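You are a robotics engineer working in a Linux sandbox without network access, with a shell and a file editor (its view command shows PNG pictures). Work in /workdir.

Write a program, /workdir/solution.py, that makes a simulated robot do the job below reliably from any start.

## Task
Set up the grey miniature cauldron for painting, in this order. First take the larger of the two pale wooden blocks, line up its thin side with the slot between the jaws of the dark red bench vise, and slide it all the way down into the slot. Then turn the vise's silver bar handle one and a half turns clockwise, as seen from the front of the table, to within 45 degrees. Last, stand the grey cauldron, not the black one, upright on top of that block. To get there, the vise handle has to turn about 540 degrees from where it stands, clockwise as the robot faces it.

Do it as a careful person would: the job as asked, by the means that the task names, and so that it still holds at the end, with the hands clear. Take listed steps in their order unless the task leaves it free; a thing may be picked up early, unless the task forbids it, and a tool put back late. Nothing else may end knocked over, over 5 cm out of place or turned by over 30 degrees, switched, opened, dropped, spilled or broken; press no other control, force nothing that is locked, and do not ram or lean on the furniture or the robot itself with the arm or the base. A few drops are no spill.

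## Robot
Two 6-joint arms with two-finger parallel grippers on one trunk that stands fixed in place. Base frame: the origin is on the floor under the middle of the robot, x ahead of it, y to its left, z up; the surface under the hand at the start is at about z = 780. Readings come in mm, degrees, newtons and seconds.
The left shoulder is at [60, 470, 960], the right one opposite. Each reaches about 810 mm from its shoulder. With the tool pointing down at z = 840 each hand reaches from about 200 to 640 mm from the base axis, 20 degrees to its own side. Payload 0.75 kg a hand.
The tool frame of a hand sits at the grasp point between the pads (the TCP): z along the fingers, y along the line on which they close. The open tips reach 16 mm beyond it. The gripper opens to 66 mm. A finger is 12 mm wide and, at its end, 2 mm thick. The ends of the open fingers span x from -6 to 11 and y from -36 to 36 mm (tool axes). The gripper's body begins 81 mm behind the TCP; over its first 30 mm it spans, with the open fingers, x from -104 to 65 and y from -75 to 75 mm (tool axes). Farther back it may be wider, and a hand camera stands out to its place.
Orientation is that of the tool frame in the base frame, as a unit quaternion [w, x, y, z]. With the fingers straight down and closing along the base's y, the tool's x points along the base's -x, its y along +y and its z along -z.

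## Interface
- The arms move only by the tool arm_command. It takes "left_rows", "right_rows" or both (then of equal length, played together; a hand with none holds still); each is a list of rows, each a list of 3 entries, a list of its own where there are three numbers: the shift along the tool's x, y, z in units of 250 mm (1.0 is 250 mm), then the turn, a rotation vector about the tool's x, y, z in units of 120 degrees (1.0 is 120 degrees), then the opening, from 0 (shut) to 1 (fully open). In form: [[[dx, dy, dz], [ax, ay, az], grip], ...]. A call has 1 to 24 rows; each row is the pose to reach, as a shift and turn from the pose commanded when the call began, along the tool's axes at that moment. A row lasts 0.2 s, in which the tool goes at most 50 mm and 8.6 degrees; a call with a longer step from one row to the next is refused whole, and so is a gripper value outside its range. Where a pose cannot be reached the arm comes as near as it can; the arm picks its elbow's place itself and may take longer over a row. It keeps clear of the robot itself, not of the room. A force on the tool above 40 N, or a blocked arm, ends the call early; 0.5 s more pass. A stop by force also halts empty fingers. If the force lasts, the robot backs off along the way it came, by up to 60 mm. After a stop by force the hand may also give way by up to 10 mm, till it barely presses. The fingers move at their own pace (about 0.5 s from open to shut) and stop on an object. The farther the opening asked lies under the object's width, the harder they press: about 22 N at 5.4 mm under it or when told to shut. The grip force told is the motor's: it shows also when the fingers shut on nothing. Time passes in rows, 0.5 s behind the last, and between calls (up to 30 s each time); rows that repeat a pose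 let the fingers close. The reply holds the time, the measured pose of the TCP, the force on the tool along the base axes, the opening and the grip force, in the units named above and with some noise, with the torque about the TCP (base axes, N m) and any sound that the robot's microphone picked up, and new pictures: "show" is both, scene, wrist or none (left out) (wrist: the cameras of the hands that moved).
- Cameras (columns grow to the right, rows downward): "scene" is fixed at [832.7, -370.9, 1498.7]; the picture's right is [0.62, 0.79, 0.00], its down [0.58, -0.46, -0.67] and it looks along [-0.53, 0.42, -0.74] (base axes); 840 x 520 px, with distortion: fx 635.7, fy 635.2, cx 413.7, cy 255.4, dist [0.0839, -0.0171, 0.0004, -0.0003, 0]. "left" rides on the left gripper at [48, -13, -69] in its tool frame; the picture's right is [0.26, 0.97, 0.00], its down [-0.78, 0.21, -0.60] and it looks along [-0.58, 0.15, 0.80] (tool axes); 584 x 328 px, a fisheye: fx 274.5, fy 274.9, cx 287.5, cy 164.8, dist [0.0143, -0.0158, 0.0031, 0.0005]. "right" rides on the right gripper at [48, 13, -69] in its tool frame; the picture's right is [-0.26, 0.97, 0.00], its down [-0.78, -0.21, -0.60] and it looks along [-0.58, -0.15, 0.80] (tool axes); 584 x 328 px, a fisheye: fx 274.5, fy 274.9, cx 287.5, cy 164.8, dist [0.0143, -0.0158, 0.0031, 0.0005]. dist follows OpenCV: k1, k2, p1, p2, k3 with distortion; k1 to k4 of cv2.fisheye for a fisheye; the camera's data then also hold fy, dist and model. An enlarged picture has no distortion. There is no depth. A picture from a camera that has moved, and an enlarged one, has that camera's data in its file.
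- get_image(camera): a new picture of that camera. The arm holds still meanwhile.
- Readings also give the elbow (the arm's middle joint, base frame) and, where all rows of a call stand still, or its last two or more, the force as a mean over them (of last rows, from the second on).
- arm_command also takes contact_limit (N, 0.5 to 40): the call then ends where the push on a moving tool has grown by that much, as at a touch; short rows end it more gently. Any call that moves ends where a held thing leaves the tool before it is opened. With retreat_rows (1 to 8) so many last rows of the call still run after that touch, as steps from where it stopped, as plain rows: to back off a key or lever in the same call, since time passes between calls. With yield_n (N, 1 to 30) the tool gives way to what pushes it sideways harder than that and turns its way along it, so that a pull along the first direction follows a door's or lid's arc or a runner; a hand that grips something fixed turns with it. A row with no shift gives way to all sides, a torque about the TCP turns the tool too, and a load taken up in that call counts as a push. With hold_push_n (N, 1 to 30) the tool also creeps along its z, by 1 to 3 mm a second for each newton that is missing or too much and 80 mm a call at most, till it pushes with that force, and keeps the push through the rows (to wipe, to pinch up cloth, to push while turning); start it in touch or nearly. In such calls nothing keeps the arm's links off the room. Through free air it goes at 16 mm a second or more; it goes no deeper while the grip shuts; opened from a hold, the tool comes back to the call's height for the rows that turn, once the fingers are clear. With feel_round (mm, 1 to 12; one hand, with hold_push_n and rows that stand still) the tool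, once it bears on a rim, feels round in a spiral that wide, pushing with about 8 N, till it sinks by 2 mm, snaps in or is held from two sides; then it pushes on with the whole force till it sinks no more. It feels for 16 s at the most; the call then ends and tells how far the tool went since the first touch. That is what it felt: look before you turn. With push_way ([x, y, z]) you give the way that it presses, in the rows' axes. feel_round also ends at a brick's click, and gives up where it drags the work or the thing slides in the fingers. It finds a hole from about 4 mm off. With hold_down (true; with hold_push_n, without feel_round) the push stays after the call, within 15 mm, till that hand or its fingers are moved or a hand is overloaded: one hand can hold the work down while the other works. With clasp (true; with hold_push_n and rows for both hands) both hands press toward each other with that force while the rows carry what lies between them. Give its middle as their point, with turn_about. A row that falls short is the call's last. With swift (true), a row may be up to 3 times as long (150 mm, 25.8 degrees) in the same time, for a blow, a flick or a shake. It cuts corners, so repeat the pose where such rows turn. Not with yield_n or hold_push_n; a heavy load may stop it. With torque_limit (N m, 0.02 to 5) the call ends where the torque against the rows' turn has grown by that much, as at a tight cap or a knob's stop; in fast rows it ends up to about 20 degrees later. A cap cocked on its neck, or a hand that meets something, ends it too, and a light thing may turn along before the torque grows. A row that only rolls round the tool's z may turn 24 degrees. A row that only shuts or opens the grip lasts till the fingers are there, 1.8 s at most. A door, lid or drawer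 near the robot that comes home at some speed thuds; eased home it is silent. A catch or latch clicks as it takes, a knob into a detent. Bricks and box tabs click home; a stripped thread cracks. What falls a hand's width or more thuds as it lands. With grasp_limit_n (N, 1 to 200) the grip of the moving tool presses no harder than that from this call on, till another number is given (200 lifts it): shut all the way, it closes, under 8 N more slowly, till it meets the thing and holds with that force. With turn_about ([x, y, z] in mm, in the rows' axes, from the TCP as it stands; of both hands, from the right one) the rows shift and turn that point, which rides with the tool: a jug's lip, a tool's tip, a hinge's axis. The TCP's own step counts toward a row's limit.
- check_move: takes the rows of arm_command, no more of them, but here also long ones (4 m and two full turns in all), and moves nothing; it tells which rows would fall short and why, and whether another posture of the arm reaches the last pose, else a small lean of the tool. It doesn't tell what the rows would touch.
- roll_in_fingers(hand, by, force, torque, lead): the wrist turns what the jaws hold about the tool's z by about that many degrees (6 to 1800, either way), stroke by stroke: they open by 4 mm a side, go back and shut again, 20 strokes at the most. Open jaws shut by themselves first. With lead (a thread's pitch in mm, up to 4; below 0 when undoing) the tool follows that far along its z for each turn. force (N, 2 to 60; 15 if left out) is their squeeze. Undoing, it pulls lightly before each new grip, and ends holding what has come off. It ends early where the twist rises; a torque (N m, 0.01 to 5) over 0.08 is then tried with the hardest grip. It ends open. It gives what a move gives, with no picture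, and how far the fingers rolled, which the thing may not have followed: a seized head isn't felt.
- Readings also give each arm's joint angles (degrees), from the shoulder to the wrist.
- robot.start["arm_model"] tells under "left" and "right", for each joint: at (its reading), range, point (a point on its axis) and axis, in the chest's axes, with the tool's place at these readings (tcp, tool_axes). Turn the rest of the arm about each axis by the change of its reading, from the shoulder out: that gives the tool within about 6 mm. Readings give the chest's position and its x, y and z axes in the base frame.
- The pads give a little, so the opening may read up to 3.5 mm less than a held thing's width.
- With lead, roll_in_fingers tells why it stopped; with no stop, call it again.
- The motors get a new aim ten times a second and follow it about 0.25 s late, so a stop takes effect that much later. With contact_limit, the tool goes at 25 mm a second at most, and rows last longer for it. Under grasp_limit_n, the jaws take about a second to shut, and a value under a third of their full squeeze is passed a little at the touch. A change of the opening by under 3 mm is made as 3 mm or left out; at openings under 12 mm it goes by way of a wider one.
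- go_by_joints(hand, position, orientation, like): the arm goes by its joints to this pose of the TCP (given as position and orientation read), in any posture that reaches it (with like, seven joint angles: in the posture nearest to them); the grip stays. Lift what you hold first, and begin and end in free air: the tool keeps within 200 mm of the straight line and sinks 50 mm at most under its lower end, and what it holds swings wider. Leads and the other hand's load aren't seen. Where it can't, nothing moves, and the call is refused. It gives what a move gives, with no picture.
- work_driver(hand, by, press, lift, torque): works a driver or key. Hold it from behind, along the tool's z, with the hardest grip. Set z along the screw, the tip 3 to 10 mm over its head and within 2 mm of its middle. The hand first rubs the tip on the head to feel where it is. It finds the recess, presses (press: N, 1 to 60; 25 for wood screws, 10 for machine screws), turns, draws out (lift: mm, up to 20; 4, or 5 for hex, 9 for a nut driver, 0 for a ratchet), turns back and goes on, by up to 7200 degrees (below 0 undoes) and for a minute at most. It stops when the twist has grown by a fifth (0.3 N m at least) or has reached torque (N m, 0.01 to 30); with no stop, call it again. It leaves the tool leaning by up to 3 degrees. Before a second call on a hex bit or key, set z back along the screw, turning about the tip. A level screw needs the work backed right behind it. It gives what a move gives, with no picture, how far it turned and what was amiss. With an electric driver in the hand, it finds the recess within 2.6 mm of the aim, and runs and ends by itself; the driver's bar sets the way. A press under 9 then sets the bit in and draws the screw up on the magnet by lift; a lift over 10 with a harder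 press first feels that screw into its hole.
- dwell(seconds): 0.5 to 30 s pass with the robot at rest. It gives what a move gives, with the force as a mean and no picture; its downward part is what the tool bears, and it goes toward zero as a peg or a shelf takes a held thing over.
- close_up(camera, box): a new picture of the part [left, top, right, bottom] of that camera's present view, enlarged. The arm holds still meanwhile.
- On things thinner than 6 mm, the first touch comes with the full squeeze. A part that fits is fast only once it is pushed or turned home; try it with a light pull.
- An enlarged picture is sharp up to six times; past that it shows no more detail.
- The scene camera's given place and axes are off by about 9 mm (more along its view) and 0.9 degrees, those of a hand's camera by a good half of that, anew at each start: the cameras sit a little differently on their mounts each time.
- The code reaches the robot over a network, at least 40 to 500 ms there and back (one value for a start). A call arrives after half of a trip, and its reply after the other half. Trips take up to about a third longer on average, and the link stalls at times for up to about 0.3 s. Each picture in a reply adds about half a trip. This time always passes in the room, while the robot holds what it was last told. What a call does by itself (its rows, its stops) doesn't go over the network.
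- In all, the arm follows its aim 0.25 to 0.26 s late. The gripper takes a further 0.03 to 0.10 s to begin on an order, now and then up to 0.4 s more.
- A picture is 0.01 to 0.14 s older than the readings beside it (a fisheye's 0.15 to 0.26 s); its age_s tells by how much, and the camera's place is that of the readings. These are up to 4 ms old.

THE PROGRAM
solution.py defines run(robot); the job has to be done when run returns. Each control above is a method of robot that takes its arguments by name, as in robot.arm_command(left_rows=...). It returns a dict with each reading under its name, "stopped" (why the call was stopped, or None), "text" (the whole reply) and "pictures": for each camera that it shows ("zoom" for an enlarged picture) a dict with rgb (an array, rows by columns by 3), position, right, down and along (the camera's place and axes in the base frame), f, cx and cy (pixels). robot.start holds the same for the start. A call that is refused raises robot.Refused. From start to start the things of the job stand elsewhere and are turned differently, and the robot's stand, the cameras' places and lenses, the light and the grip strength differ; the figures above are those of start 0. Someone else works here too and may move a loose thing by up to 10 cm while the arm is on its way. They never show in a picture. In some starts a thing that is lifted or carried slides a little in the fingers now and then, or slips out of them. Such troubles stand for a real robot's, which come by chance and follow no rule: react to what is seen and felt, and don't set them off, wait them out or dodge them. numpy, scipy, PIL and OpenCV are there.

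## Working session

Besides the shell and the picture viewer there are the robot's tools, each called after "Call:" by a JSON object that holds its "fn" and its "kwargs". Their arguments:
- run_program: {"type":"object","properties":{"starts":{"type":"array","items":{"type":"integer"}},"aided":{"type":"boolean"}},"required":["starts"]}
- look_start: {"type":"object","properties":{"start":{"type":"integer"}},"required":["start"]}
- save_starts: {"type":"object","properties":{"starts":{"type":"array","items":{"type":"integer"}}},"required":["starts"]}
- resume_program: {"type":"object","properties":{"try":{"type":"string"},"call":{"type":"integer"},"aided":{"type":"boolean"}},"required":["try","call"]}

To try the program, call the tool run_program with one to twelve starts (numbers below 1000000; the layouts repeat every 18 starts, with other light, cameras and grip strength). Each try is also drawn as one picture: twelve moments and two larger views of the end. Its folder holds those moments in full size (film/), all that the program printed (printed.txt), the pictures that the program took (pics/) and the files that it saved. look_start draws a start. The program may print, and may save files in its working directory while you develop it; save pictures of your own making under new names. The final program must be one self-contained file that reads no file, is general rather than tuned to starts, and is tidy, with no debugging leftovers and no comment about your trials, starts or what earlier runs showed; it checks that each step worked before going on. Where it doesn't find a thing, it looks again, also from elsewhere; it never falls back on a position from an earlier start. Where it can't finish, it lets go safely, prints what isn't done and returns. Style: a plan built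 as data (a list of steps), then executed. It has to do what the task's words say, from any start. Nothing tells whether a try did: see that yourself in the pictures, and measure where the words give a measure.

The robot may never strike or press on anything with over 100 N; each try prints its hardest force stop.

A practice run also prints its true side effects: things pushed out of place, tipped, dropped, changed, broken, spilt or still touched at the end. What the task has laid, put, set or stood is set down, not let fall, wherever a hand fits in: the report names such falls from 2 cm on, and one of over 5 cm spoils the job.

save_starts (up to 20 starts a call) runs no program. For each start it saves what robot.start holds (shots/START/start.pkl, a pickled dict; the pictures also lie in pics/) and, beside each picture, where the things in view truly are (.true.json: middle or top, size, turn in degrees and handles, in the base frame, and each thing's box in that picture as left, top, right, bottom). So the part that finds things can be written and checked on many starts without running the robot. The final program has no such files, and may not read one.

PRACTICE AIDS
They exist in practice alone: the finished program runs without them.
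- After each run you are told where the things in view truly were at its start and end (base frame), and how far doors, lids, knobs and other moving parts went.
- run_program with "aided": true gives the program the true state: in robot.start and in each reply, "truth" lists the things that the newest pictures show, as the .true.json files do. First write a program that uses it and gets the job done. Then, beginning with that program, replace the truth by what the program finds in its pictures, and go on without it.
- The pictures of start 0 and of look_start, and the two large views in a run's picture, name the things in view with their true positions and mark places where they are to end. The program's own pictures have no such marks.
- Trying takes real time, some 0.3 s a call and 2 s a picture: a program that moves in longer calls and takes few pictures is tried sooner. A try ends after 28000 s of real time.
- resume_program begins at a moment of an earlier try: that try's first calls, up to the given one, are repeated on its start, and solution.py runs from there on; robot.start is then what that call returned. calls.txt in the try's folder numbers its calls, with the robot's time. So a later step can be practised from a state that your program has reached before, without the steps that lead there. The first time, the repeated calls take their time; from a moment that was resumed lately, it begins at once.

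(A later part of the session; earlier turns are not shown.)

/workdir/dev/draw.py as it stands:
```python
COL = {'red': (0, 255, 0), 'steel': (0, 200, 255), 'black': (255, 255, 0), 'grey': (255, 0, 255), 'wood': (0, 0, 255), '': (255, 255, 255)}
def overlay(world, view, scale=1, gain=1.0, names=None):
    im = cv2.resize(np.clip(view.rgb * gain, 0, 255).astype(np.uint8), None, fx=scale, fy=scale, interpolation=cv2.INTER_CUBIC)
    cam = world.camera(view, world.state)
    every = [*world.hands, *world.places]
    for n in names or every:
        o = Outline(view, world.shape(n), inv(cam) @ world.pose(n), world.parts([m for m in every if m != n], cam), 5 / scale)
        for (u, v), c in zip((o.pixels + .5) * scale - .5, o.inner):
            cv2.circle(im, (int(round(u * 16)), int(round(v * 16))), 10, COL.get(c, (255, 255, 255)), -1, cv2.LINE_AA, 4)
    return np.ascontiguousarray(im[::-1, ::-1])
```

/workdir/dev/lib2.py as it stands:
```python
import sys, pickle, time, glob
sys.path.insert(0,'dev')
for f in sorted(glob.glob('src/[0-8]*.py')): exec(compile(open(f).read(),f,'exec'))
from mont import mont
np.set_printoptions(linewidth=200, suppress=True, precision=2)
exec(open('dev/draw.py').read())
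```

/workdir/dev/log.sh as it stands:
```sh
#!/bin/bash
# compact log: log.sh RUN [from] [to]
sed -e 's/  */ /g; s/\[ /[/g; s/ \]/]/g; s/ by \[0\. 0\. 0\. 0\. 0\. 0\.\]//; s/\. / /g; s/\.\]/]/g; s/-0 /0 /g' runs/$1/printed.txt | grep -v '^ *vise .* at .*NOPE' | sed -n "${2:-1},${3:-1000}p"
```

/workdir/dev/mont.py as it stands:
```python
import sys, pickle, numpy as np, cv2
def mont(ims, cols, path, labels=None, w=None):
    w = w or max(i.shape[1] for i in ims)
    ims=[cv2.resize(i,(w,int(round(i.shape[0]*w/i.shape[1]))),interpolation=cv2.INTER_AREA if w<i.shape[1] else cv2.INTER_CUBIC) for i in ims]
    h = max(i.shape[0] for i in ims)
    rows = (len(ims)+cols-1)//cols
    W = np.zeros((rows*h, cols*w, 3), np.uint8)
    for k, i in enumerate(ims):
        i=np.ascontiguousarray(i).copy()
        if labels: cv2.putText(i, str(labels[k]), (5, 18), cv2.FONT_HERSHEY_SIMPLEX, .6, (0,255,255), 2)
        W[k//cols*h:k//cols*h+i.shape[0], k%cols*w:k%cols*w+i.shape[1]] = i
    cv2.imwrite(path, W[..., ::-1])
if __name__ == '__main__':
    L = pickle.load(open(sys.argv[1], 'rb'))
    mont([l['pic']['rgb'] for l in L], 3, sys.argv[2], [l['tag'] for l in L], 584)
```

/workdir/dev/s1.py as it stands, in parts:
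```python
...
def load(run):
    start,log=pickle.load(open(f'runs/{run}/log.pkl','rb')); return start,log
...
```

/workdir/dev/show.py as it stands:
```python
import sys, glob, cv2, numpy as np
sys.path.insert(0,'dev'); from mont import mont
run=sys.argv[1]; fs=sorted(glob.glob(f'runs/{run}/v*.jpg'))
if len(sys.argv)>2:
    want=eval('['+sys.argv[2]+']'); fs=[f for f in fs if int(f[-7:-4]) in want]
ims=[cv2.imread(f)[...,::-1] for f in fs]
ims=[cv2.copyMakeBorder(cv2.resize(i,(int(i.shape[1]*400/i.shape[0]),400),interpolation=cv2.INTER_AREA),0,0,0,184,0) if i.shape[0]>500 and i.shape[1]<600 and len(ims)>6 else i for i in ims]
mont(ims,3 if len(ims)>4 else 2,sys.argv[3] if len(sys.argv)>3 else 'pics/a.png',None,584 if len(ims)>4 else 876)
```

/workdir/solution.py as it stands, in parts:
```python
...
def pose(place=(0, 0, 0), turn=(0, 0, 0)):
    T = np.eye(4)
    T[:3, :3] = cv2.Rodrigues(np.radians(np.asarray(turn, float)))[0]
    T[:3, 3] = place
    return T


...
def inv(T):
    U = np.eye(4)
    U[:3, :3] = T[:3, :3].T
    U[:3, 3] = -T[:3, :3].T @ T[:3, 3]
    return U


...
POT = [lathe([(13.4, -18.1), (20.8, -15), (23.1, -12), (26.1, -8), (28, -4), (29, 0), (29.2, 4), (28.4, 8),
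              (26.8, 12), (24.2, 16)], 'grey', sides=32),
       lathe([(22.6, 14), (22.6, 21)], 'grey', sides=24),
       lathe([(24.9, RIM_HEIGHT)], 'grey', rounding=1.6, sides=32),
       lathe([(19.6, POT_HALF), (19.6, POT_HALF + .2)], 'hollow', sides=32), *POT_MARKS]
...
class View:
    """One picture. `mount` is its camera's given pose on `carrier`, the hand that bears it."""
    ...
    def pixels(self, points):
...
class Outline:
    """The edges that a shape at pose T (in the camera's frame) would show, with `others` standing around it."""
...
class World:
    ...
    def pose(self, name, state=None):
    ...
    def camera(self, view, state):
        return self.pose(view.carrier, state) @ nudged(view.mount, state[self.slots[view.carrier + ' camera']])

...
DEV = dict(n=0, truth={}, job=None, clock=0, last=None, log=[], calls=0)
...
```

View /workdir/start0/pics/000_scene.png

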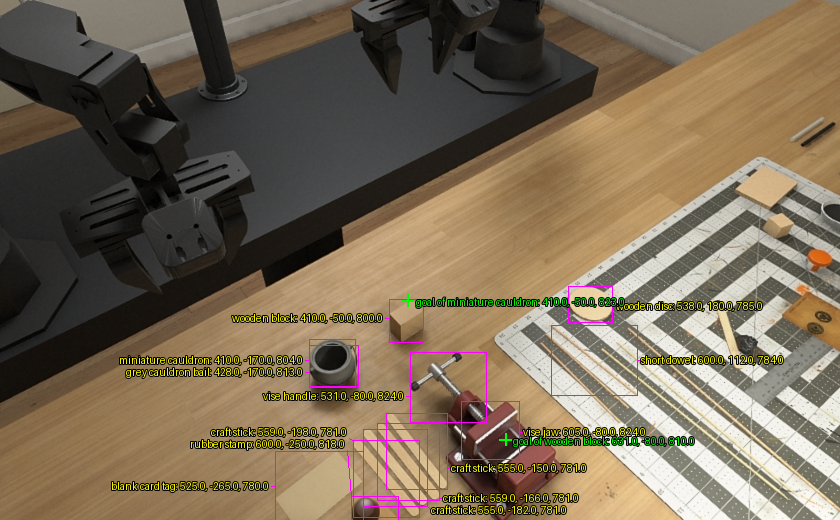

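View /workdir/runs/011_start0/film.png

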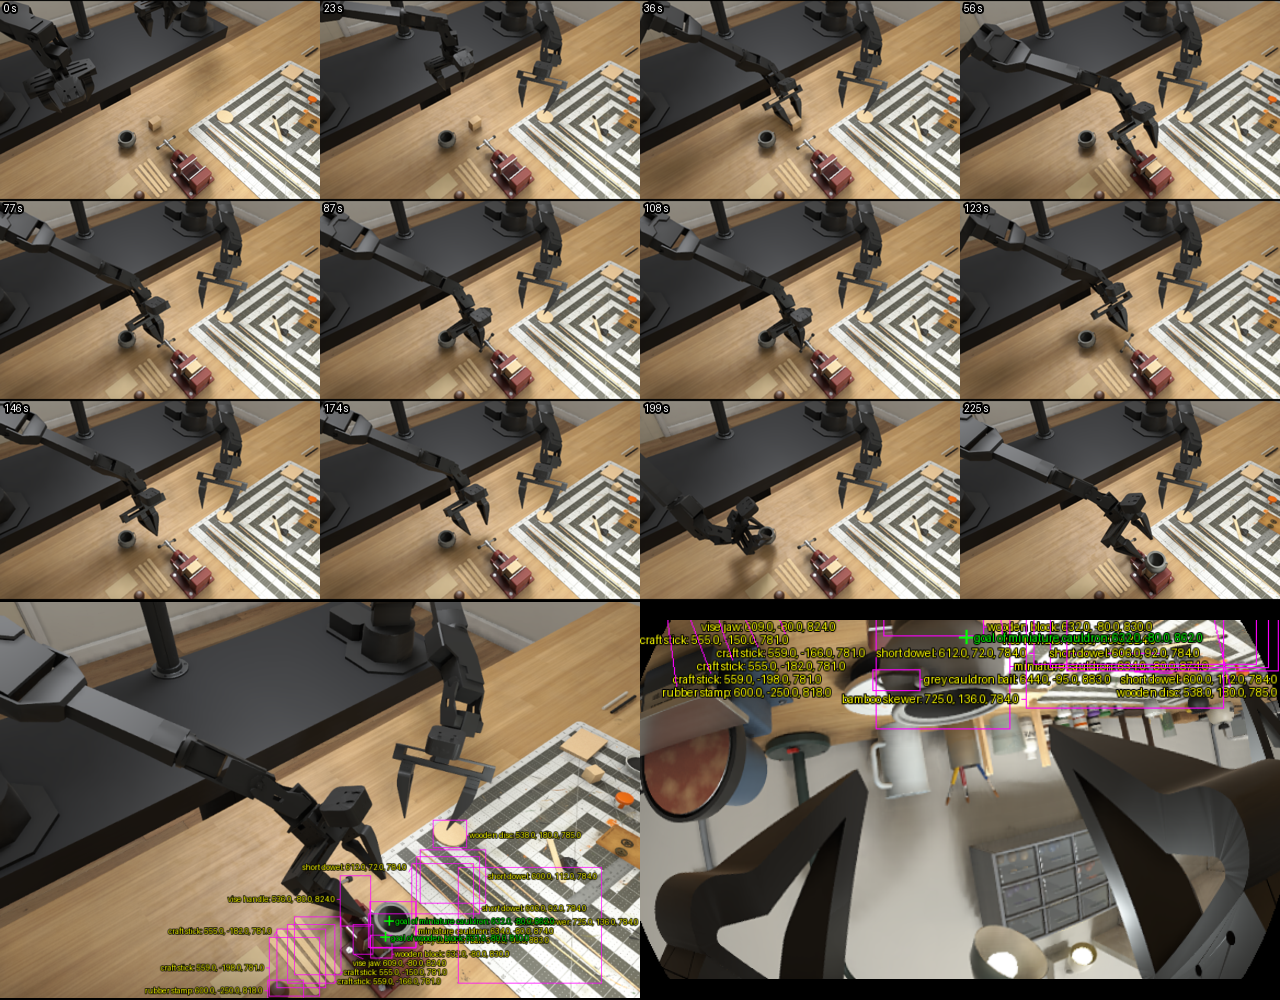

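```bash
cd /workdir; dev/log.sh 011_start0 | cut -c1-170 | sed -n 1,140p
```

```text
 pic 1 left call 5 t 5.0
 pic 2 left call 6 t 5.0
 left 0.83 by [3.8 1.8 -2.9 -0.4 -0.1 0.4]
 left 0.48
 left 0.83 by [0.3 2.7 1.9 -0.4 -0.1 0.4]
 left 0.42
 left 0.48
 pic 3 right call 7 t 5.0
 pic 4 right call 8 t 5.0
 right 0.83 by [-1.2 -0.4 2.9 -0.1 0.1 0.1]
 right 0.84 by [2.2 0.5 -1.8 -0.1 0.1 0.2]
 right 0.83 by [-4.6 -1.3 7.6 -0.1 0.1 0.1]
 right 0.83 by [5.6 1.4 -6.5 -0.1 0.1 0.2]
 right 0.58
 vise 0.61 by [-16.5 -1.7 10 -1.9 0.2 0.4] at [631.3 -60.1 776.3] 4.4
 vise 0.61 by [18.7 -0.1 -18.4 -2.1 0.7 0.6] at [629.6 -57.8 786.8] 5.0
 vise 0.22 at [645 -60 765] -5.0
 vise 0.27 at [602.5 -62.5 795] 15.0
 vise 0.14 at [657.5 -77.5 765] 35.0
 vise 0.36 by [-20.6 -2.6 -5.5 -1.7 1 -0.7] at [662.7 -58.4 768.1] 3.5
 move l 12 to [541.9 85.2 921.8] off [0.5 1.3 -2.2] q [33 34 76 28 37 -44] F [-17.4, 9.7, 0.2] gap 65.9 
 move r 3 to [332.5 -77 958.7] off [-0.3 -0.6 -0.3] q [59 23 79 -10 76 61] F [-7.6, -14.3, -1.6] gap 65.9 
 pic 5 right call 11 t 17.4
 vise 0.61 by [4.5 0.9 1.3 -0.7 -0.2 0.1] at [632.3 -61.6 786.6] 3.3
 cauldron 0.53 by [-0.7 0.1 -0.7 0 -0.2 -0.1] at [-221 -87.4 23.9] [0 0 -0.1] true [-221 -90 24] yaw 0.0 tilt 0
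 cauldron 0.53 by [1.8 0.1 -0.6 0 -0.1 -0.2] at [-221.1 -87.3 24] [0 0 -0.2] true [-221 -90 24] yaw 0.0 tilt 0
 cauldron 0.13 at [-142.5 7.5 24] [0 0 0] true [-221 -90 24] yaw 0.0 tilt 0
 cauldron 0.14 at [-95 17.5 24] [0 0 0] true [-221 -90 24] yaw 0.0 tilt 0
 cauldron 0.16 at [-117.5 -140 24] [0 0 0] true [-221 -90 24] yaw 0.0 tilt 0
 cauldron 0.12 at [-105 -25 24] [0 0 0] true [-221 -90 24] yaw 0.0 tilt 0
 move r 4 to [360.6 -150.8 924.8] off [1.8 3.1 8.5] q [51 16 94 -10 65 52] F [10.4, 13.1, 1.0] gap 65.9 
 pic 6 right call 13 t 20.2
 vise 0.56 by [-1.4 -1.8 -2.2 -0.3 0.2 -0.1] at [632 -62.3 786] 3.0
 pic 7 right call 14 t 20.2
 cauldron 0.44 by [-2.3 -0.3 2 -0.2 0.1 3.8] at [-222.4 -87.3 24.2] [-0.1 -0.1 3.6] true [-221 -90 24] yaw 0.0 tilt 0
 spin cauldron [0 0 0] None
 cauldron 0.45 by [-0.1 0 0.1 0 0 0.1] at [-222.4 -87.2 24.2] [-0.1 -0.1 3.6] true [-221 -90 24] yaw 0.0 tilt 0
 move r 4 to [334.7 -77.9 959.2] off [1.4 -1 -3.6] q [59 24 78 -10 76 57] F [-7.3, -14.1, -3.8] gap 65.9 
 pic 8 right call 16 t 23.0
 vise 0.63 by [1.5 1.6 0.3 0.1 -0.1 0] at [633.3 -66.9 788.4] 2.0
 block 0.55 by [3 0.3 -1.1 -0.1 -0.1 -0] at [-220.1 30.4 19.7] [0 0 -0] true [-221 30 20] yaw 0.0 tilt 0
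 block 0.28 at [-102.5 -90 20] [0 0 60] true [-221 30 20] yaw 0.0 tilt 0
 block 0.36 by [0.5 -1.4 0 0 0 1.2] at [-96.4 -85.5 20] [0 0 -88.8] true [-221 30 20] yaw 0.0 tilt 0
 block 0.55 by [0.5 0.3 -1.1 -0.1 -0.1 -0] at [-220.1 30.4 19.7] [0 0 -0] true [-221 30 20] yaw 0.0 tilt 0
 block 0.34 by [-2.2 -0.4 0.1 0 0 3.6] at [-98.7 -161.9 20] [0 0 48.6] true [-221 30 20] yaw 0.0 tilt 0
 block 0.28 at [-87.5 -127.5 20] [0 0 -30] true [-221 30 20] yaw 0.0 tilt 0
 move r 3 to [358.3 -34.2 920] off [-0.5 -0.4 -1.6] q [59 36 65 -10 78 58] F [-10.0, -18.1, -2.9] gap 65.9 
 pic 9 right call 18 t 26.4
 vise 0.52 by [1 0.2 0.9 0 -0.1 -0] at [633.5 -68.4 788.3] 1.6
 pic 10 right call 19 t 26.4
 block 0.67 by [2.9 -0.3 -2 -0.1 -0.4 -0.1] at [-218.7 30.3 19.3] [0 -0.2 -0.1] true [-221 30 20] yaw 0.0 tilt 0
costs [inf 7.1 5 5.1 6.2 inf inf inf inf inf inf inf inf inf inf inf inf inf inf inf inf inf inf inf inf inf inf inf inf inf inf inf inf inf inf inf inf inf inf inf]
 move r 7 to [377.2 -52.4 853.8] off [-0.5 -0.1 -2.1] q [69 35 96 -67 51 108] F [1.2, 3.5, 4.6] gap 65.9 
 pic 11 right call 21 t 30.6
 vise 0.58 by [3.9 -5.6 5 -0.5 -0.7 -1] at [633.8 -72.7 785.2] 0.8
 block 0.67 by [0.3 0.7 0.5 0.1 0 -0.6] at [-218.7 31 19.4] [0 -0.3 -0.7] true [-221 30 20] yaw 0.0 tilt 0
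 move r 5 to [405.7 -52.2 834.6] off [-0.3 0.9 0] q [66 40 91 -68 51 108] F [-5.9, -13.2, 4.7] gap 65.9 
 pic 12 right call 23 t 32.7
 vise 0.55 by [0 -0.4 -0.4 -0.1 0 -0.1] at [633.6 -73.5 784.9] 0.6
 block 0.63 by [-0.2 0.5 0.3 0.1 0 -0] at [-219 30.9 19.5] [0 -0.3 -0.6] true [-221 30 20] yaw 0.0 tilt 0
 move r 4 to [414.6 -52.1 826.8] off [0 -0.7 0.1] q [65 41 90 -69 51 108] F [-6.6, -12.1, 5.9] gap 65.9 
 grip r 0 -> 38.9 22.1 F [-3.8, -7.5, 4.1]
 move r 3 to [415.7 -52 847] off [0.8 0 -0.1] q [65 39 90 -69 52 105] F [-0.1, -2.3, -8.8] gap 38.9 
 pic 13 right call 27 t 38.0
 vise 0.64 by [-0.1 -0.1 -0.3 0 0 -0] at [633.9 -72.7 785.2] 0.6
 block 0.86 by [0.7 0 0.4 0.1 0.2 -0.3] at [-218 31.1 40] [-0.1 -0.5 -0.7] true [-220 30 40] yaw 0.0 tilt 1
 move r 19 to [632.9 -83.4 901.8] off [-0.7 -0.6 -2.4] q [43 55 45 -46 51 59] F [3.3, 3.6, 5.5] gap 38.9 
 pic 14 right call 29 t 43.8
 block 0.68 by [0.1 0 0.1 0 0 0.1] at [0.8 -0.8 97.1] [-0.3 0.2 -0.4] true [-1 -1 97] yaw 0.0 tilt 0
 vise 0.74 by [0.8 -0.2 0.7 0 -0.1 0] at [634 -73 785.2] 0.6
 pic 15 left call 30 t 43.8
 vise 0.49 by [2.3 -6.6 1.2 -1.2 0.2 0.4] at [634.7 -74.3 783.6] 0.5
 block 0.45 by [-0.7 -0.6 0 0.3 -0.2 0.5] at [-0.3 -0.8 96.5] [-0.1 0.3 0.1] true [-1 -1 96] yaw 0.0 tilt 0
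 move r 3 to [633.9 -83.3 889.5] off [-0.1 -0.2 -1.3] q [43 57 45 -46 50 59] F [-19.7, -17.2, 2.8] gap 38.9 
 move r 1 to [633.9 -83.3 889.5] off [-0.1 0.6 -0.4] q [43 56 45 -47 50 60] F [20.8, 20.0, -4.0] gap 38.9 
 pic 16 right call 33 t 47.2
 block 0.59 by [0.5 0.1 -5.4 0.4 -2.3 -0] at [1.9 1.1 81.3] [0.3 -2.5 0.2] true [1 1 82] yaw 0.0 tilt 3
 vise 0.74 by [0 -0.1 0.1 0 0 -0] at [635.3 -73.7 784.4] 0.6
 pic 17 left call 34 t 47.2
 vise 0.48 by [0 -0.1 -0.1 -0.1 0 -0] at [635.4 -73.5 784.2] 0.6
 block 0.34 by [-0.3 -0.3 0.1 0.2 -0.1 0.4] at [1.6 0.9 81.3] [0.4 -2.6 0.6] true [1 1 82] yaw 0.0 tilt 3
 move r 9 to [634.7 -83.1 855.1] off [-0.8 -0.3 3.2] q [43 60 43 -46 50 60] F [-20.6, -17.8, 5.1] gap 38.9 
 pic 18 right call 36 t 50.8
 block 0.35 by [0.4 0 -0.3 0 0 -0] at [1.3 -0.2 49.8] [0.1 -0.4 -0.1] true [0 0 50] yaw 0.0 tilt 1
 vise 0.51 by [-0.2 0.5 0.8 0.1 0 -0.1] at [635.7 -73 784.3] 0.6
 pic 19 left call 37 t 50.8
 vise 0.47 by [0.1 0.1 0 0 0 0] at [635.7 -72.8 784.2] 0.6
 block 0.26 at [1.5 -0.5 49.1] [-0.1 -0.4 -0] true [0 0 50] yaw 0.0 tilt 1
 grip r 51.9 -> 52.1 0.0 F [-21.1, -20.4, 2.4]
 move r 7 to [597.6 -82.9 888.3] off [-0.7 0.4 -1.4] q [46 50 57 -49 49 65] F [16.5, 15.9, -5.1] gap 52.1 
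 grip r 66 -> 65.9 0.0 F [13.6, 12.3, -5.3]
 pic 20 right call 41 t 56.2
 vise 0.49 by [-0.1 -0.4 0.3 0.1 0 -0.2] at [635.9 -72.6 784.2] 0.6
 block 0.53 by [-2.5 0.3 -0.8 0.1 0 -0.1] at [-0.9 -0.2 49.5] [0.1 0 -0] true [1 0 50] yaw 0.0 tilt 0
 pic 21 left call 42 t 56.2
 vise 0.47 by [0.1 0.1 -0.2 0 0 0] at [635.9 -72.4 784.1] 0.6
 block 0.49 by [1.3 0 -0.1 -0.5 0 -0.4] at [0.3 -0.3 49.4] [-0.3 0 -0.5] true [1 0 50] yaw 0.0 tilt 0
 move r 6 to [468.2 -84.8 863.5] off [1.5 0.7 4] q [55 36 86 -53 47 84] F [11.2, 15.1, -4.6] gap 65.9 
 pic 22 right call 44 t 59.0
 vise 0.55 by [-1 1.2 -1 0.1 0.1 0] at [635.7 -72.4 784] 0.5
 spin handle [0 0 0] None
 handle 0.60 by [0.2 0 -0.3 -0.1 -0.1 0] at [-123 0 44] [-0.1 0 0] true 0.0
 move r 2 to [483.3 -96.7 880] off [0.3 1.4 1.7] q [55 34 90 -68 46 96] F [9.3, 15.6, -5.4] gap 0.0 
 move r 1 to [483.3 -96.7 880] off [0.1 -0.5 1.1] q [55 34 91 -68 45 97] F [7.2, 13.7, -5.2] gap 0.0 
 move r 16 to [510.6 -106.5 821.3] off [-0.9 2 0.7] q [48 42 80 -44 42 71] F [-3.8, -3.8, 4.3] gap 0.0 
 move r 4 to [490.3 -106.6 849.7] off [-0.3 -1.2 -2] q [50 37 84 -42 44 72] F [12.5, 13.1, -6.6] gap 0.0 
 move r 4 to [467.5 -83.9 862.6] off [-0.8 -1.1 -1.2] q [55 36 86 -53 46 84] F [2.3, 3.1, 3.9] gap 65.6 
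 pic 23 right call 50 t 69.6
 vise 0.53 by [0.1 0.3 0.2 0 0 0] at [635.6 -72.5 783.8] 0.5
 spin handle [51 0 -0] None
 handle 0.62 by [0.2 -0.1 -0.2 0.1 0 0] at [-123 0 44] [51.1 0 0] true 51.4
bar 90 push 60 turned 51
 move r 3 to [480.2 -55.9 852.1] off [-0.2 -0.7 -1.8] q [59 43 84 -79 50 108] F [-7.3, -12.6, 4.9] gap 0.0 
 move r 20 to [510.8 -104.7 849.6] off [-2.3 4.2 1.4] q [51 39 86 -60 41 87] F [-3.7, -0.7, -6.7] gap 0.0 
 move r 4 to [485.9 -104.8 874.2] off [0.7 0.1 1.4] q [53 33 90 -60 44 87] F [10.5, 12.0, -6.6] gap 0.0 
 move r 2 to [467.7 -83.6 862.6] off [-0.5 -0.3 -0.3] q [55 36 86 -53 47 84] F [-8.3, -13.4, 2.2] gap 65.6 
 pic 24 right call 55 t 79.6
 vise 0.50 by [0 0 0.1 0 0 -0] at [635.6 -72.5 783.6] 0.5
 spin handle [159 0 -0] None
 handle 0.72 by [0.4 0 -0.1 -0.2 0 0] at [-122.8 0 44] [158.8 0 0] true 159.1
bar -39 push 125 turned 159
 move r 3 to [481.7 -86.9 882] off [0.3 1.1 2.4] q [57 35 91 -76 47 105] F [2.1, 1.7, 4.4] gap 0.0 
 move r 1 to [481.7 -86.9 882] off [-0.2 0.1 -0.1] q [57 36 91 -76 48 104] F [1.1, -0.6, 3.3] gap 0.0 
 move r 17 to [511.1 -106.2 821.4] off [-1.2 0.4 1.8] q [48 42 80 -44 42 72] F [-10.7, -10.3, 6.6] gap 0.0 
 move r 4 to [490.7 -106.3 849.8] off [0.3 -1.2 -1.6] q [50 37 84 -43 44 72] F [12.6, 12.2, -7.1] gap 0.0 
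 move r 4 to [467.9 -83.5 862.8] off [1.1 0 -0.3] q [55 36 86 -53 47 83] F [1.9, 2.8, 5.8] gap 65.6 
 pic 25 right call 61 t 90.7
 vise 0.48 by [0 -0.1 0 0 0 -0] at [635.6 -72.5 783.6] 0.5
 spin handle [45 0 -0] None
 handle 0.59 by [0.1 -0.1 0.1 0.5 0 0] at [-123 0 44] [45.5 0 0] true 225.7
bar 69 push 81 turned 226
 move r 3 to [480.7 -56.4 850] off [0 -1.2 -1.9] q [59 44 84 -79 50 109] F [-8.0, -13.3, 4.6] gap 0.0 
 move r 1 to [480.7 -56.4 850] off [-0.1 0.9 0.5] q [59 44 84 -80 50 109] F [-5.5, -11.6, 4.5] gap 0.0 
 move r 21 to [511.1 -103.2 852.1] off [-3.3 4.3 1.2] q [51 38 86 -63 41 90] F [-2.7, 2.7, -6.2] gap 0.0 
 move r 4 to [485.7 -103.3 876.2] off [-0.1 -1.6 0.4] q [53 33 90 -61 44 89] F [11.1, 12.1, -7.8] gap 0.0 
 move r 2 to [468 -83.7 862.9] off [-0.5 -0.9 -0] q [55 36 86 -53 46 83] F [-8.0, -14.2, 1.6] gap 65.9 
 pic 26 right call 67 t 102.0
 vise 0.47 by [-0.1 0 0 0 0 -0] at [635.6 -72.5 783.7] 0.5
 spin handle [147 0 0] None
 handle 0.63 by [0.5 -0.1 -0.3 0.4 0 0] at [-122.7 0.1 44.1] [147.4 0 0] true 327.6
```

```bash
cd /workdir; dev/log.sh 011_start0 | cut -c1-170 | awk '/bar .* turned 52/{n++} n>=5' | tail -62; python3 dev/show.py 011_start0 "19,20,21,*range(35,49)"; python3 - <<'E'
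import json,pickle
t=json.load(open('start0/pics/000_scene.true.json'))
for x in (t if isinstance(t,list) else t.get('things',t)):
    if any(k in x['name'] for k in ('cauldron','block','vise','cube')): print({k:v for k,v in x.items() if k!='box'})
s,_=pickle.load(open('runs/011_start0/log.pkl','rb'))
print(s['arm_model']['right']['range'])
E
```

```text
Traceback (most recent call last):
  File "<stdin>", line 2, in <module>
FileNotFoundError: [Errno 2] No such file or directory: 'start0/pics/000_scene.true.json'
```

View /workdir/pics/a.png

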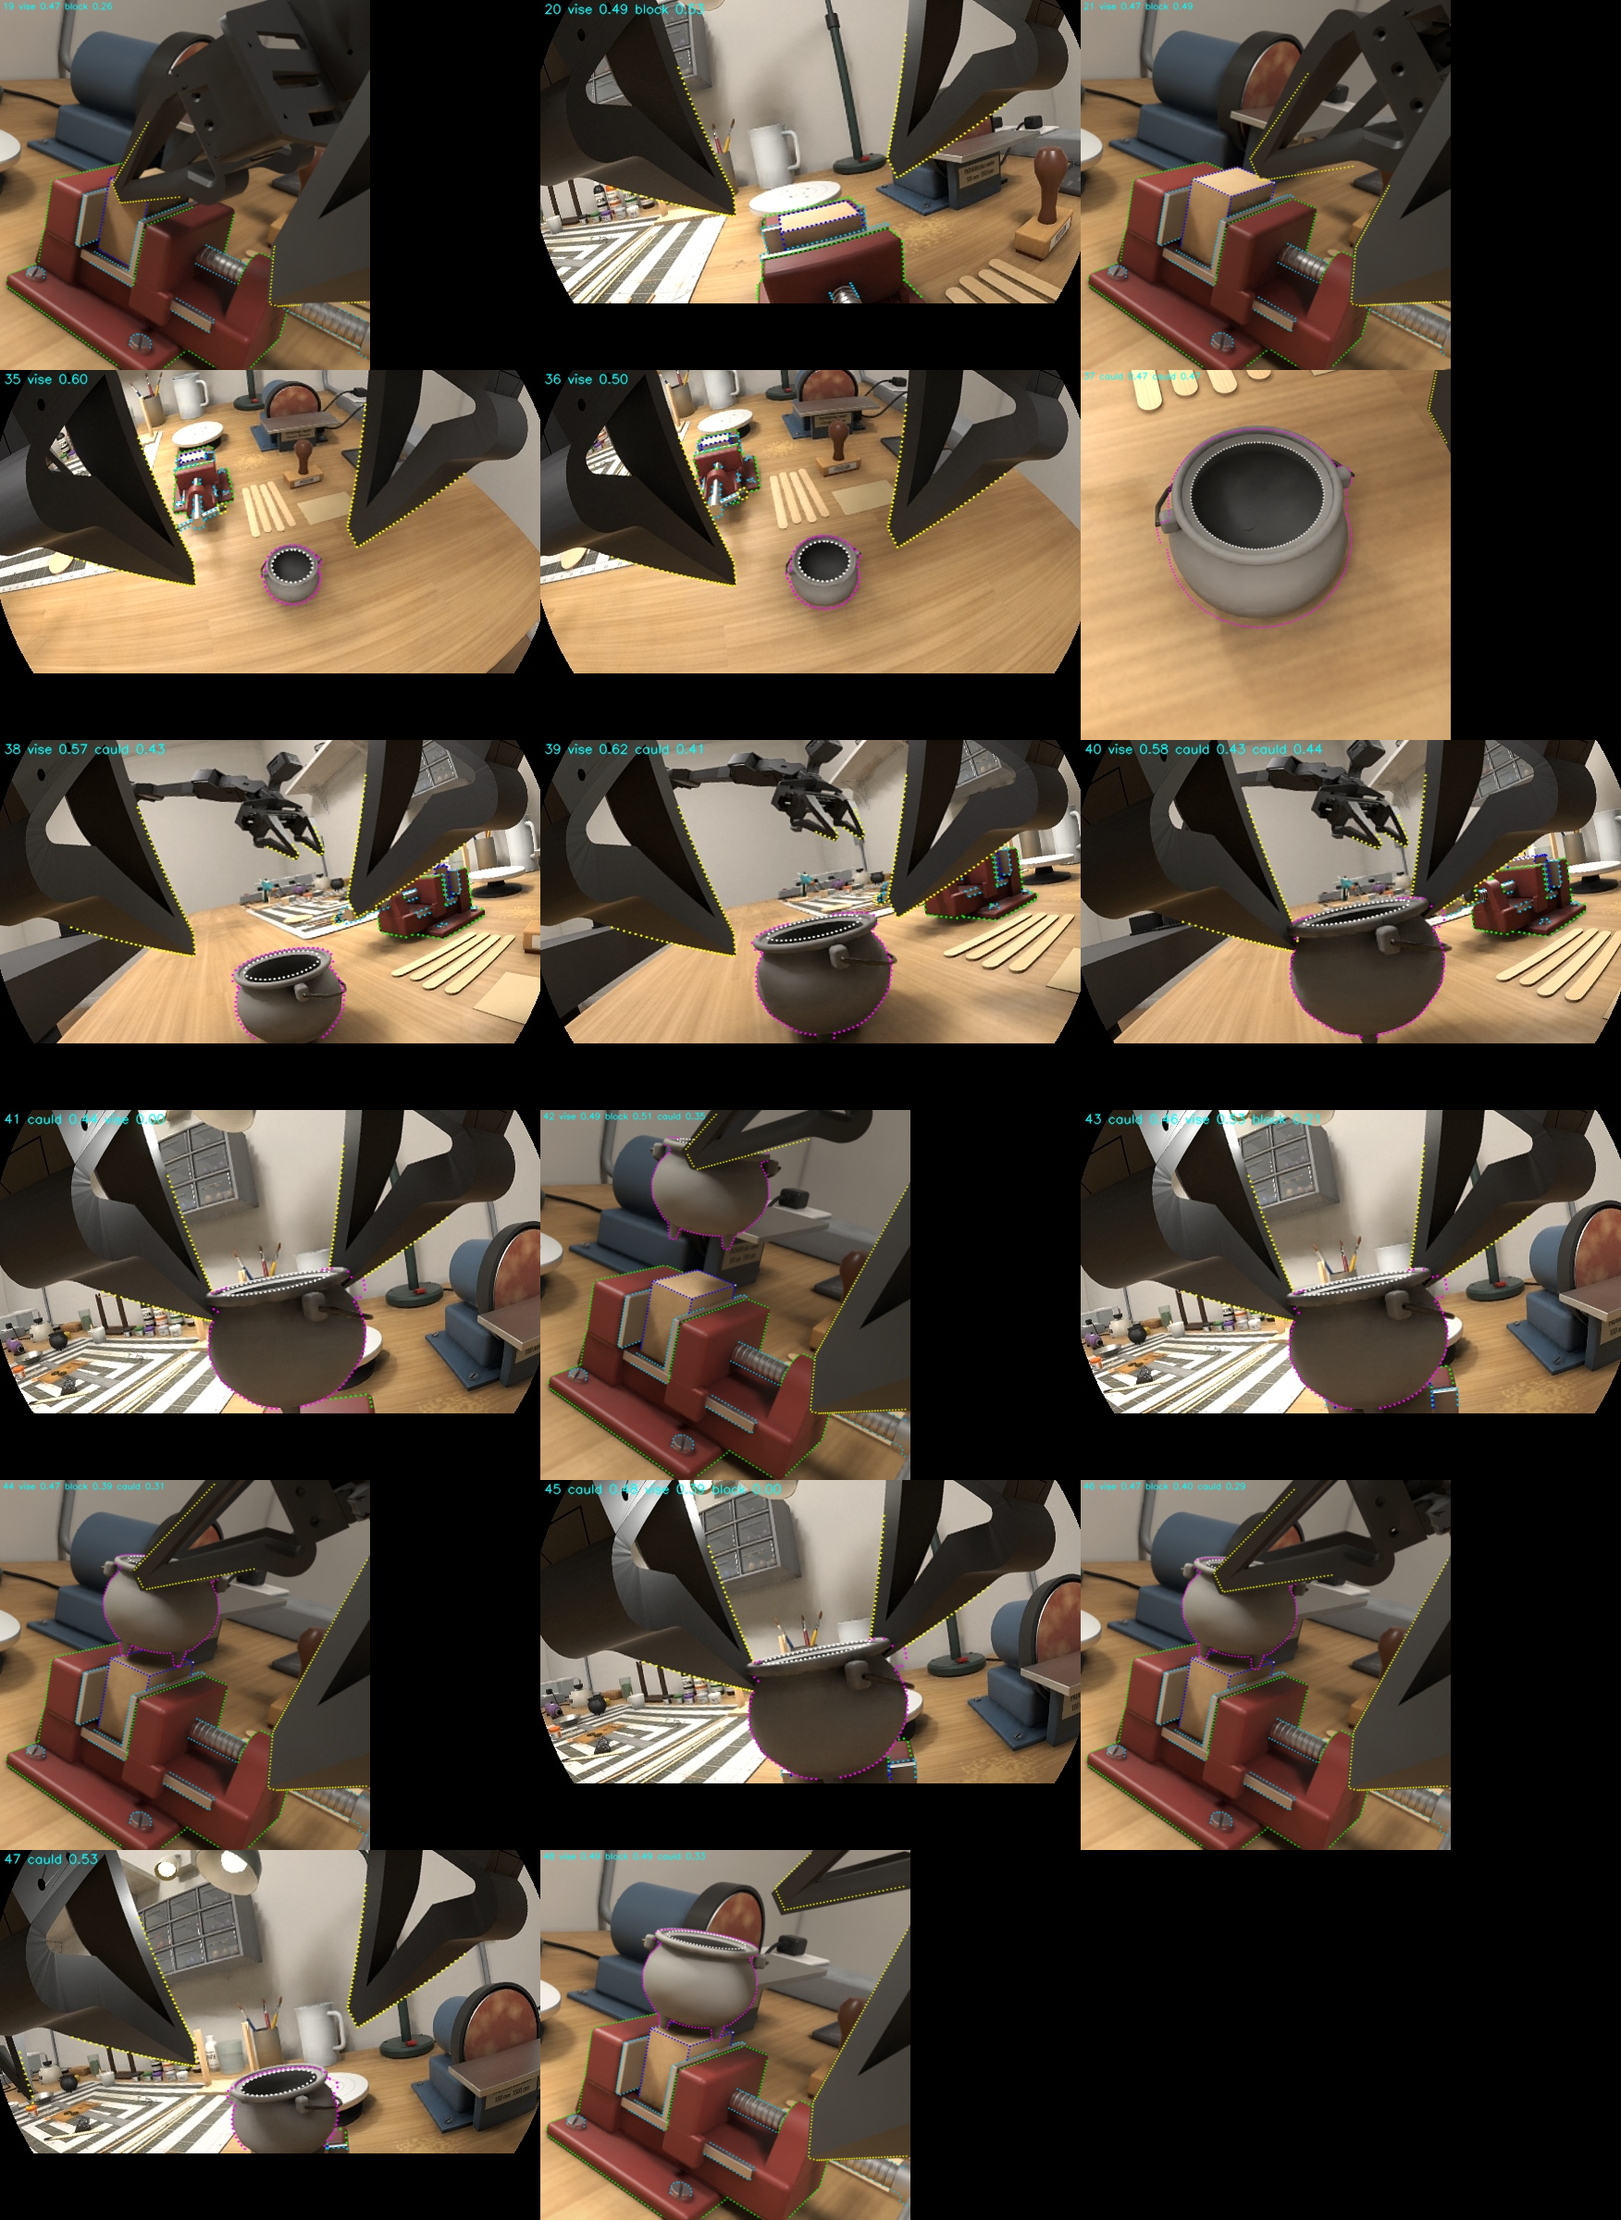

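```bash
cd /workdir; dev/log.sh 011_start0 | cut -c1-170 | tail -52; python3 - <<'E'
import json,pickle
s,log=pickle.load(open('runs/011_start0/log.pkl','rb'))
seen={}
for k,kw,r in log:
    for t in r.get('truth') or []: seen[t['name']]=t
for n,x in seen.items():
    if any(k in n for k in ('cauldron','block','vise','cube')): print({k:v for k,v in x.items() if k!='box'})
print(s['arm_model']['right']['range'])
E
```

```text
 move r 4 to [408.7 -168.5 835.8] off [0.6 -0.2 -0.5] q [23 28 116 83 46 -137] F [-8.0, -5.9, 5.2] gap 65.9 
 grip r 0 -> 48.6 21.8 F [-4.9, -2.6, 2.9]
 move r 3 to [410.5 -168 855.2] off [-1 0.7 0.9] q [23 24 116 80 46 -133] F [1.4, 0.7, -9.4] gap 48.6 
 pic 40 right call 122 t 199.2
 vise 0.58 by [-0.2 0.3 -0.2 0 0.1 0] at [634.9 -72.6 781.9] 0.6
 cauldron 0.43 by [1.6 1.1 -0.2 0.7 0.4 -0.2] at [-220.4 -87.5 44] [0.4 0.1 4.2] true [-220 -89 45] yaw 0.0 tilt 0
 spin cauldron [0 0 -124] None
 cauldron 0.44 by [-0.1 0 0 0 0 1] at [-220.4 -87.5 44] [0.2 0.5 -118.8] true [-220 -89 45] yaw 0.0 tilt 0
 move r 29 to [636 -83.8 919] off [-1.8 -1.5 -5.5] q [38 46 60 -28 30 28] F [-15.9, -12.9, 2.0] gap 47.8 
 move r 1 to [636 -83.8 919] off [1 1.4 2.1] q [38 46 59 -28 30 27] F [-6.5, -5.2, -5.1] gap 47.8 
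 pic 41 right call 126 t 208.9
 cauldron 0.44 by [1.7 0.7 -0.1 0.2 -1 -0.3] at [3 0.6 115.7] [1.5 0.1 179.4] true [2 1 116] yaw -57.0 tilt 2
 vise 0.00 at [634.9 -72.6 781.9] 0.5
 block None at [0.3 -0.3 49.4] [-0.3 -0.1 -0.5] true [1 0 50] yaw 0.0 tilt 0
 pic 42 left call 127 t 208.9
 vise 0.49 by [-0.1 -0.2 0.1 -0.1 0 -0] at [634.8 -72.4 781.8] 0.6
 block 0.51 by [0.2 0 0 -0.1 0 0] at [0.4 -0.4 49.4] [-0.4 -0.1 -0.5] true [1 0 50] yaw 0.0 tilt 0
 cauldron 0.35 by [-0.8 2.1 0.4 0.4 0 -0.1] at [3.8 -1.5 116.1] [1.4 0.7 179.2] true [3 0 117] yaw -58.0 tilt 2
 move r 5 to [636.8 -81.5 903.6] off [-0.1 -0.6 -2.9] q [38 47 61 -32 26 31] F [3.3, 2.7, 5.1] gap 47.8 
 move r 1 to [636.7 -81.5 903.6] off [0.3 0.7 -1.3] q [38 47 60 -32 26 32] F [-4.0, -4.2, -6.2] gap 47.8 
 move r 1 to [636.7 -81.5 903.6] off [-0.5 -0.5 -3.1] q [38 47 61 -33 26 33] F [18.8, 14.4, -3.1] gap 47.8 
 move r 1 to [636.7 -81.4 903.6] off [-2 0.7 -4.1] q [38 47 61 -32 26 31] F [5.6, 6.1, -5.7] gap 47.8 
 move r 1 to [636.7 -81.5 903.6] off [0.6 -0.9 -2] q [38 47 61 -33 26 33] F [3.0, 3.4, -7.0] gap 47.8 
 pic 43 right call 133 t 216.3
 cauldron 0.46 by [0.9 0.3 -0.2 0.3 -1.3 -0.1] at [3.4 -1.3 96.4] [1.7 1.5 179.2] true [2 1 96] yaw -56.0 tilt 2
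 vise 0.53 by [2 -3.3 0.5 -0.9 -0.5 0.3] at [635 -72.6 782.1] 0.6
 block 0.21 at [0.5 -0.3 49.4] [-0.4 -0.1 -0.5] true [1 0 50] yaw 0.0 tilt 0
 pic 44 left call 134 t 216.3
 vise 0.47 by [0 0 0 0 0 -0] at [634.9 -72.5 782.1] 0.6
 block 0.39 by [0 0 -0.1 0 0 -0] at [0.5 -0.4 49.3] [-0.4 -0.1 -0.5] true [1 0 50] yaw 0.0 tilt 0
 cauldron 0.31 by [0.2 0.2 0 0 -0.1 -0] at [2.1 0.3 95.9] [2.6 0.1 178.9] true [2 1 97] yaw -56.0 tilt 2
 move r 1 to [638.5 -82.6 898.5] off [0.2 -0.6 3.3] q [38 47 62 -37 25 35] F [4.6, 3.6, 4.5] gap 47.8 
 pic 45 right call 136 t 218.7
 cauldron 0.48 by [0.2 -0.1 0.4 0.2 -0.8 0.1] at [3.7 -0.8 95.2] [1.7 1.1 179.3] true [3 0 95] yaw -55.0 tilt 1
 vise 0.39 by [0.3 -0.3 0.1 -0.1 -0.1 0.1] at [635 -72.5 782.1] 0.6
 block 0.00 at [0.5 -0.3 49.3] [-0.4 -0.1 -0.5] true [1 0 50] yaw 0.0 tilt 0
 pic 46 left call 137 t 218.7
 vise 0.47 by [0 0 0 0 0 -0] at [634.9 -72.4 782] 0.6
 block 0.40 by [0 0 0 0 0 -0] at [0.5 -0.3 49.3] [-0.4 0 -0.5] true [1 0 50] yaw 0.0 tilt 0
 cauldron 0.29 at [3.6 -0.7 95.1] [1.8 0.9 179.2] true [3 0 95] yaw -55.0 tilt 1
 grip r 60.8 -> 60.8 0.2 F [1.1, 0.3, 4.5]
 move r 7 to [601.6 -97.9 930.8] off [0.8 -1.1 1.7] q [39 37 75 -43 23 41] F [16.7, 13.5, -4.1] gap 60.8 
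 grip r 66 -> 65.6 0.0 F [8.8, 6.7, -5.7]
 pic 47 right call 141 t 224.5
 vise None at [634.9 -72.4 782] 0.6
 block None at [0.5 -0.3 49.3] [-0.4 0 -0.5] true [1 0 50] yaw 0.0 tilt 0
 cauldron 0.53 by [0.5 0.2 -2.5 -0.1 -0.1 -0.1] at [3.7 -0.6 93.3] [1.6 0.6 179.2] true [3 0 94] yaw -55.0 tilt 0
 pic 48 left call 142 t 224.5
 vise 0.49 by [0 0 0 0 0 -0] at [634.9 -72.3 782] 0.6
 block 0.49 by [0 0 0 0 0 0] at [0.5 -0.4 49.3] [-0.4 0 -0.5] true [1 0 50] yaw 0.0 tilt 0
 cauldron 0.33 by [0.5 0.4 -0.5 0.4 0 -0] at [3.3 -1 92.8] [1.5 1.3 179.2] true [3 0 94] yaw -55.0 tilt 0
END 224.5 cpu 31.9
{'name': 'wooden block', 'centre': [632.0, -80.0, 830.0], 'size': [40.0, 25.0, 40.0], 'yaw': -90.0, 'tilt': 0, 'foot_top_z': [810.0, 850.0]}
{'name': 'vise jaws', 'top': [631.0, -80.0, 810.0], 'size': [48.0, 30.0], 'yaw': -90.0}
{'name': 'vise handle', 'centre': [536.0, -80.0, 824.0], 'handles': [[512.0, -57.0, 818.0]], 'moves': 'turns', 'axis': [1.0, 0.0, 0.0], 'pivot': [564.0, -80.0, 824.0], 'now': 524.9, 'shut_open': [-1440.0, 3720.0]}
{'name': 'miniature cauldron', 'centre': [634.0, -80.0, 874.0], 'size': [58.0, 58.0, 48.0], 'yaw': -145.0, 'tilt': 0, 'foot_top_z': [850.0, 898.0]}
{'name': 'grey cauldron bail', 'centre': [644.0, -95.0, 883.0], 'handles': [[652.0, -106.0, 877.0]], 'moves': 'turns', 'axis': [-0.82, -0.57, 0.0], 'pivot': [634.0, -80.0, 891.0], 'now': -115.0, 'shut_open': [-115.0, 115.0]}
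{'name': 'vise jaw', 'centre': [609.0, -80.0, 824.0], 'moves': 'slides', 'axis': [1.0, 0.0, 0.0], 'now': 4.4, 'shut_open': [31.0, -12.0]}
[[-175.0, 175.0], [-104.0, 70.0], [0.0, 0.0], [2.0, 178.0], [-175.0, 175.0], [-105.0, 126.0], [-175.0, 175.0]]
```

```bash
cd /workdir; mkdir -p tmp; cat > dev/cap.py <<'E'
# replay a run with its own code; keep (camera pose, thing poses, picture) for every picture
import sys, os, pickle, io, contextlib
run=sys.argv[1]
src=open(f'runs/{run}/solution.py').read()
start,log=pickle.load(open(f'runs/{run}/log.pkl','rb'))
os.chdir('tmp')
exec(src)
class Fake:
    Refused=KeyError
    def __init__(s): s.start=start; s.i=0
    def __getattr__(s,k):
        def f(**kw):
            name,_,r=log[s.i]; s.i+=1; assert name==k,(name,k,s.i); return r
        return f
KEPT={}
_flush=flush
def flush():
    if DEV['last']:
        view,n,_=DEV['last']; w=DEV['job'].world
        KEPT[n]=dict(picture=view.data,rgb=view.rgb,cam=w.camera(view,w.state),poses={k:w.pose(k) for k in [*w.hands,*w.places]},gaps={k:h.gap for k,h in w.hands.items()},carrier=view.carrier,truth=dict(DEV['truth']))
        DEV['last']=None
with contextlib.redirect_stdout(io.StringIO()):
    try: globals()['run'](Fake())
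    except Exception as e: print(e,file=sys.stderr)
pickle.dump(KEPT,open(f'{sys.argv[1]}.kept','wb')); print(len(KEPT))
E
time python3 dev/cap.py 011_start0; cat > dev/p1.py <<'E'
exec(open('dev/lib2.py').read())
K=pickle.load(open('tmp/011_start0.kept','rb'))
def mk(k):
    v=View(k['picture'],k['carrier'],np.eye(4)); v.rgb=k['rgb']; v.soft=cv2.GaussianBlur(v.rgb,(0,0),v.focal/275); return v
def crop(v,T,parts,others=(),size=42,out=560,gain=1.5):
    c=v.pixels(T[:3,3]); h=size*v.focal/np.linalg.norm(T[:3,3]); s=out/2/h
    M=np.array([[s,0,out/2-s*c[0]],[0,s,out/2-s*c[1]]])
    im=cv2.warpAffine(np.clip(v.rgb*gain,0,255).astype(np.uint8),M,(out,out),flags=cv2.INTER_CUBIC)
    o=Outline(v,parts,T,others,7/s)
    for (u,w),m in zip(o.pixels@M[:,:2].T+M[:,2],o.inner): cv2.circle(im,(int(u*16),int(w*16)),14,(0,255,0),-1,cv2.LINE_AA,4)
    return np.ascontiguousarray(im[::-1,::-1])
if __name__=='__main__':
    ims=[]
    for n in (7,37,39,40,42,48):
        k=K[n]; T=inv(k['cam'])@k['poses']['cauldron']
        if n>=40: T=T@pose(turn=Z*120)
        ims.append(crop(mk(k),T,POT))
    mont(ims,3,'pics/a.png',None,560)
E
python3 dev/p1.py
```

```text
48
real	0m39.598s
user	0m43.624s
sys	0m0.775s
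```

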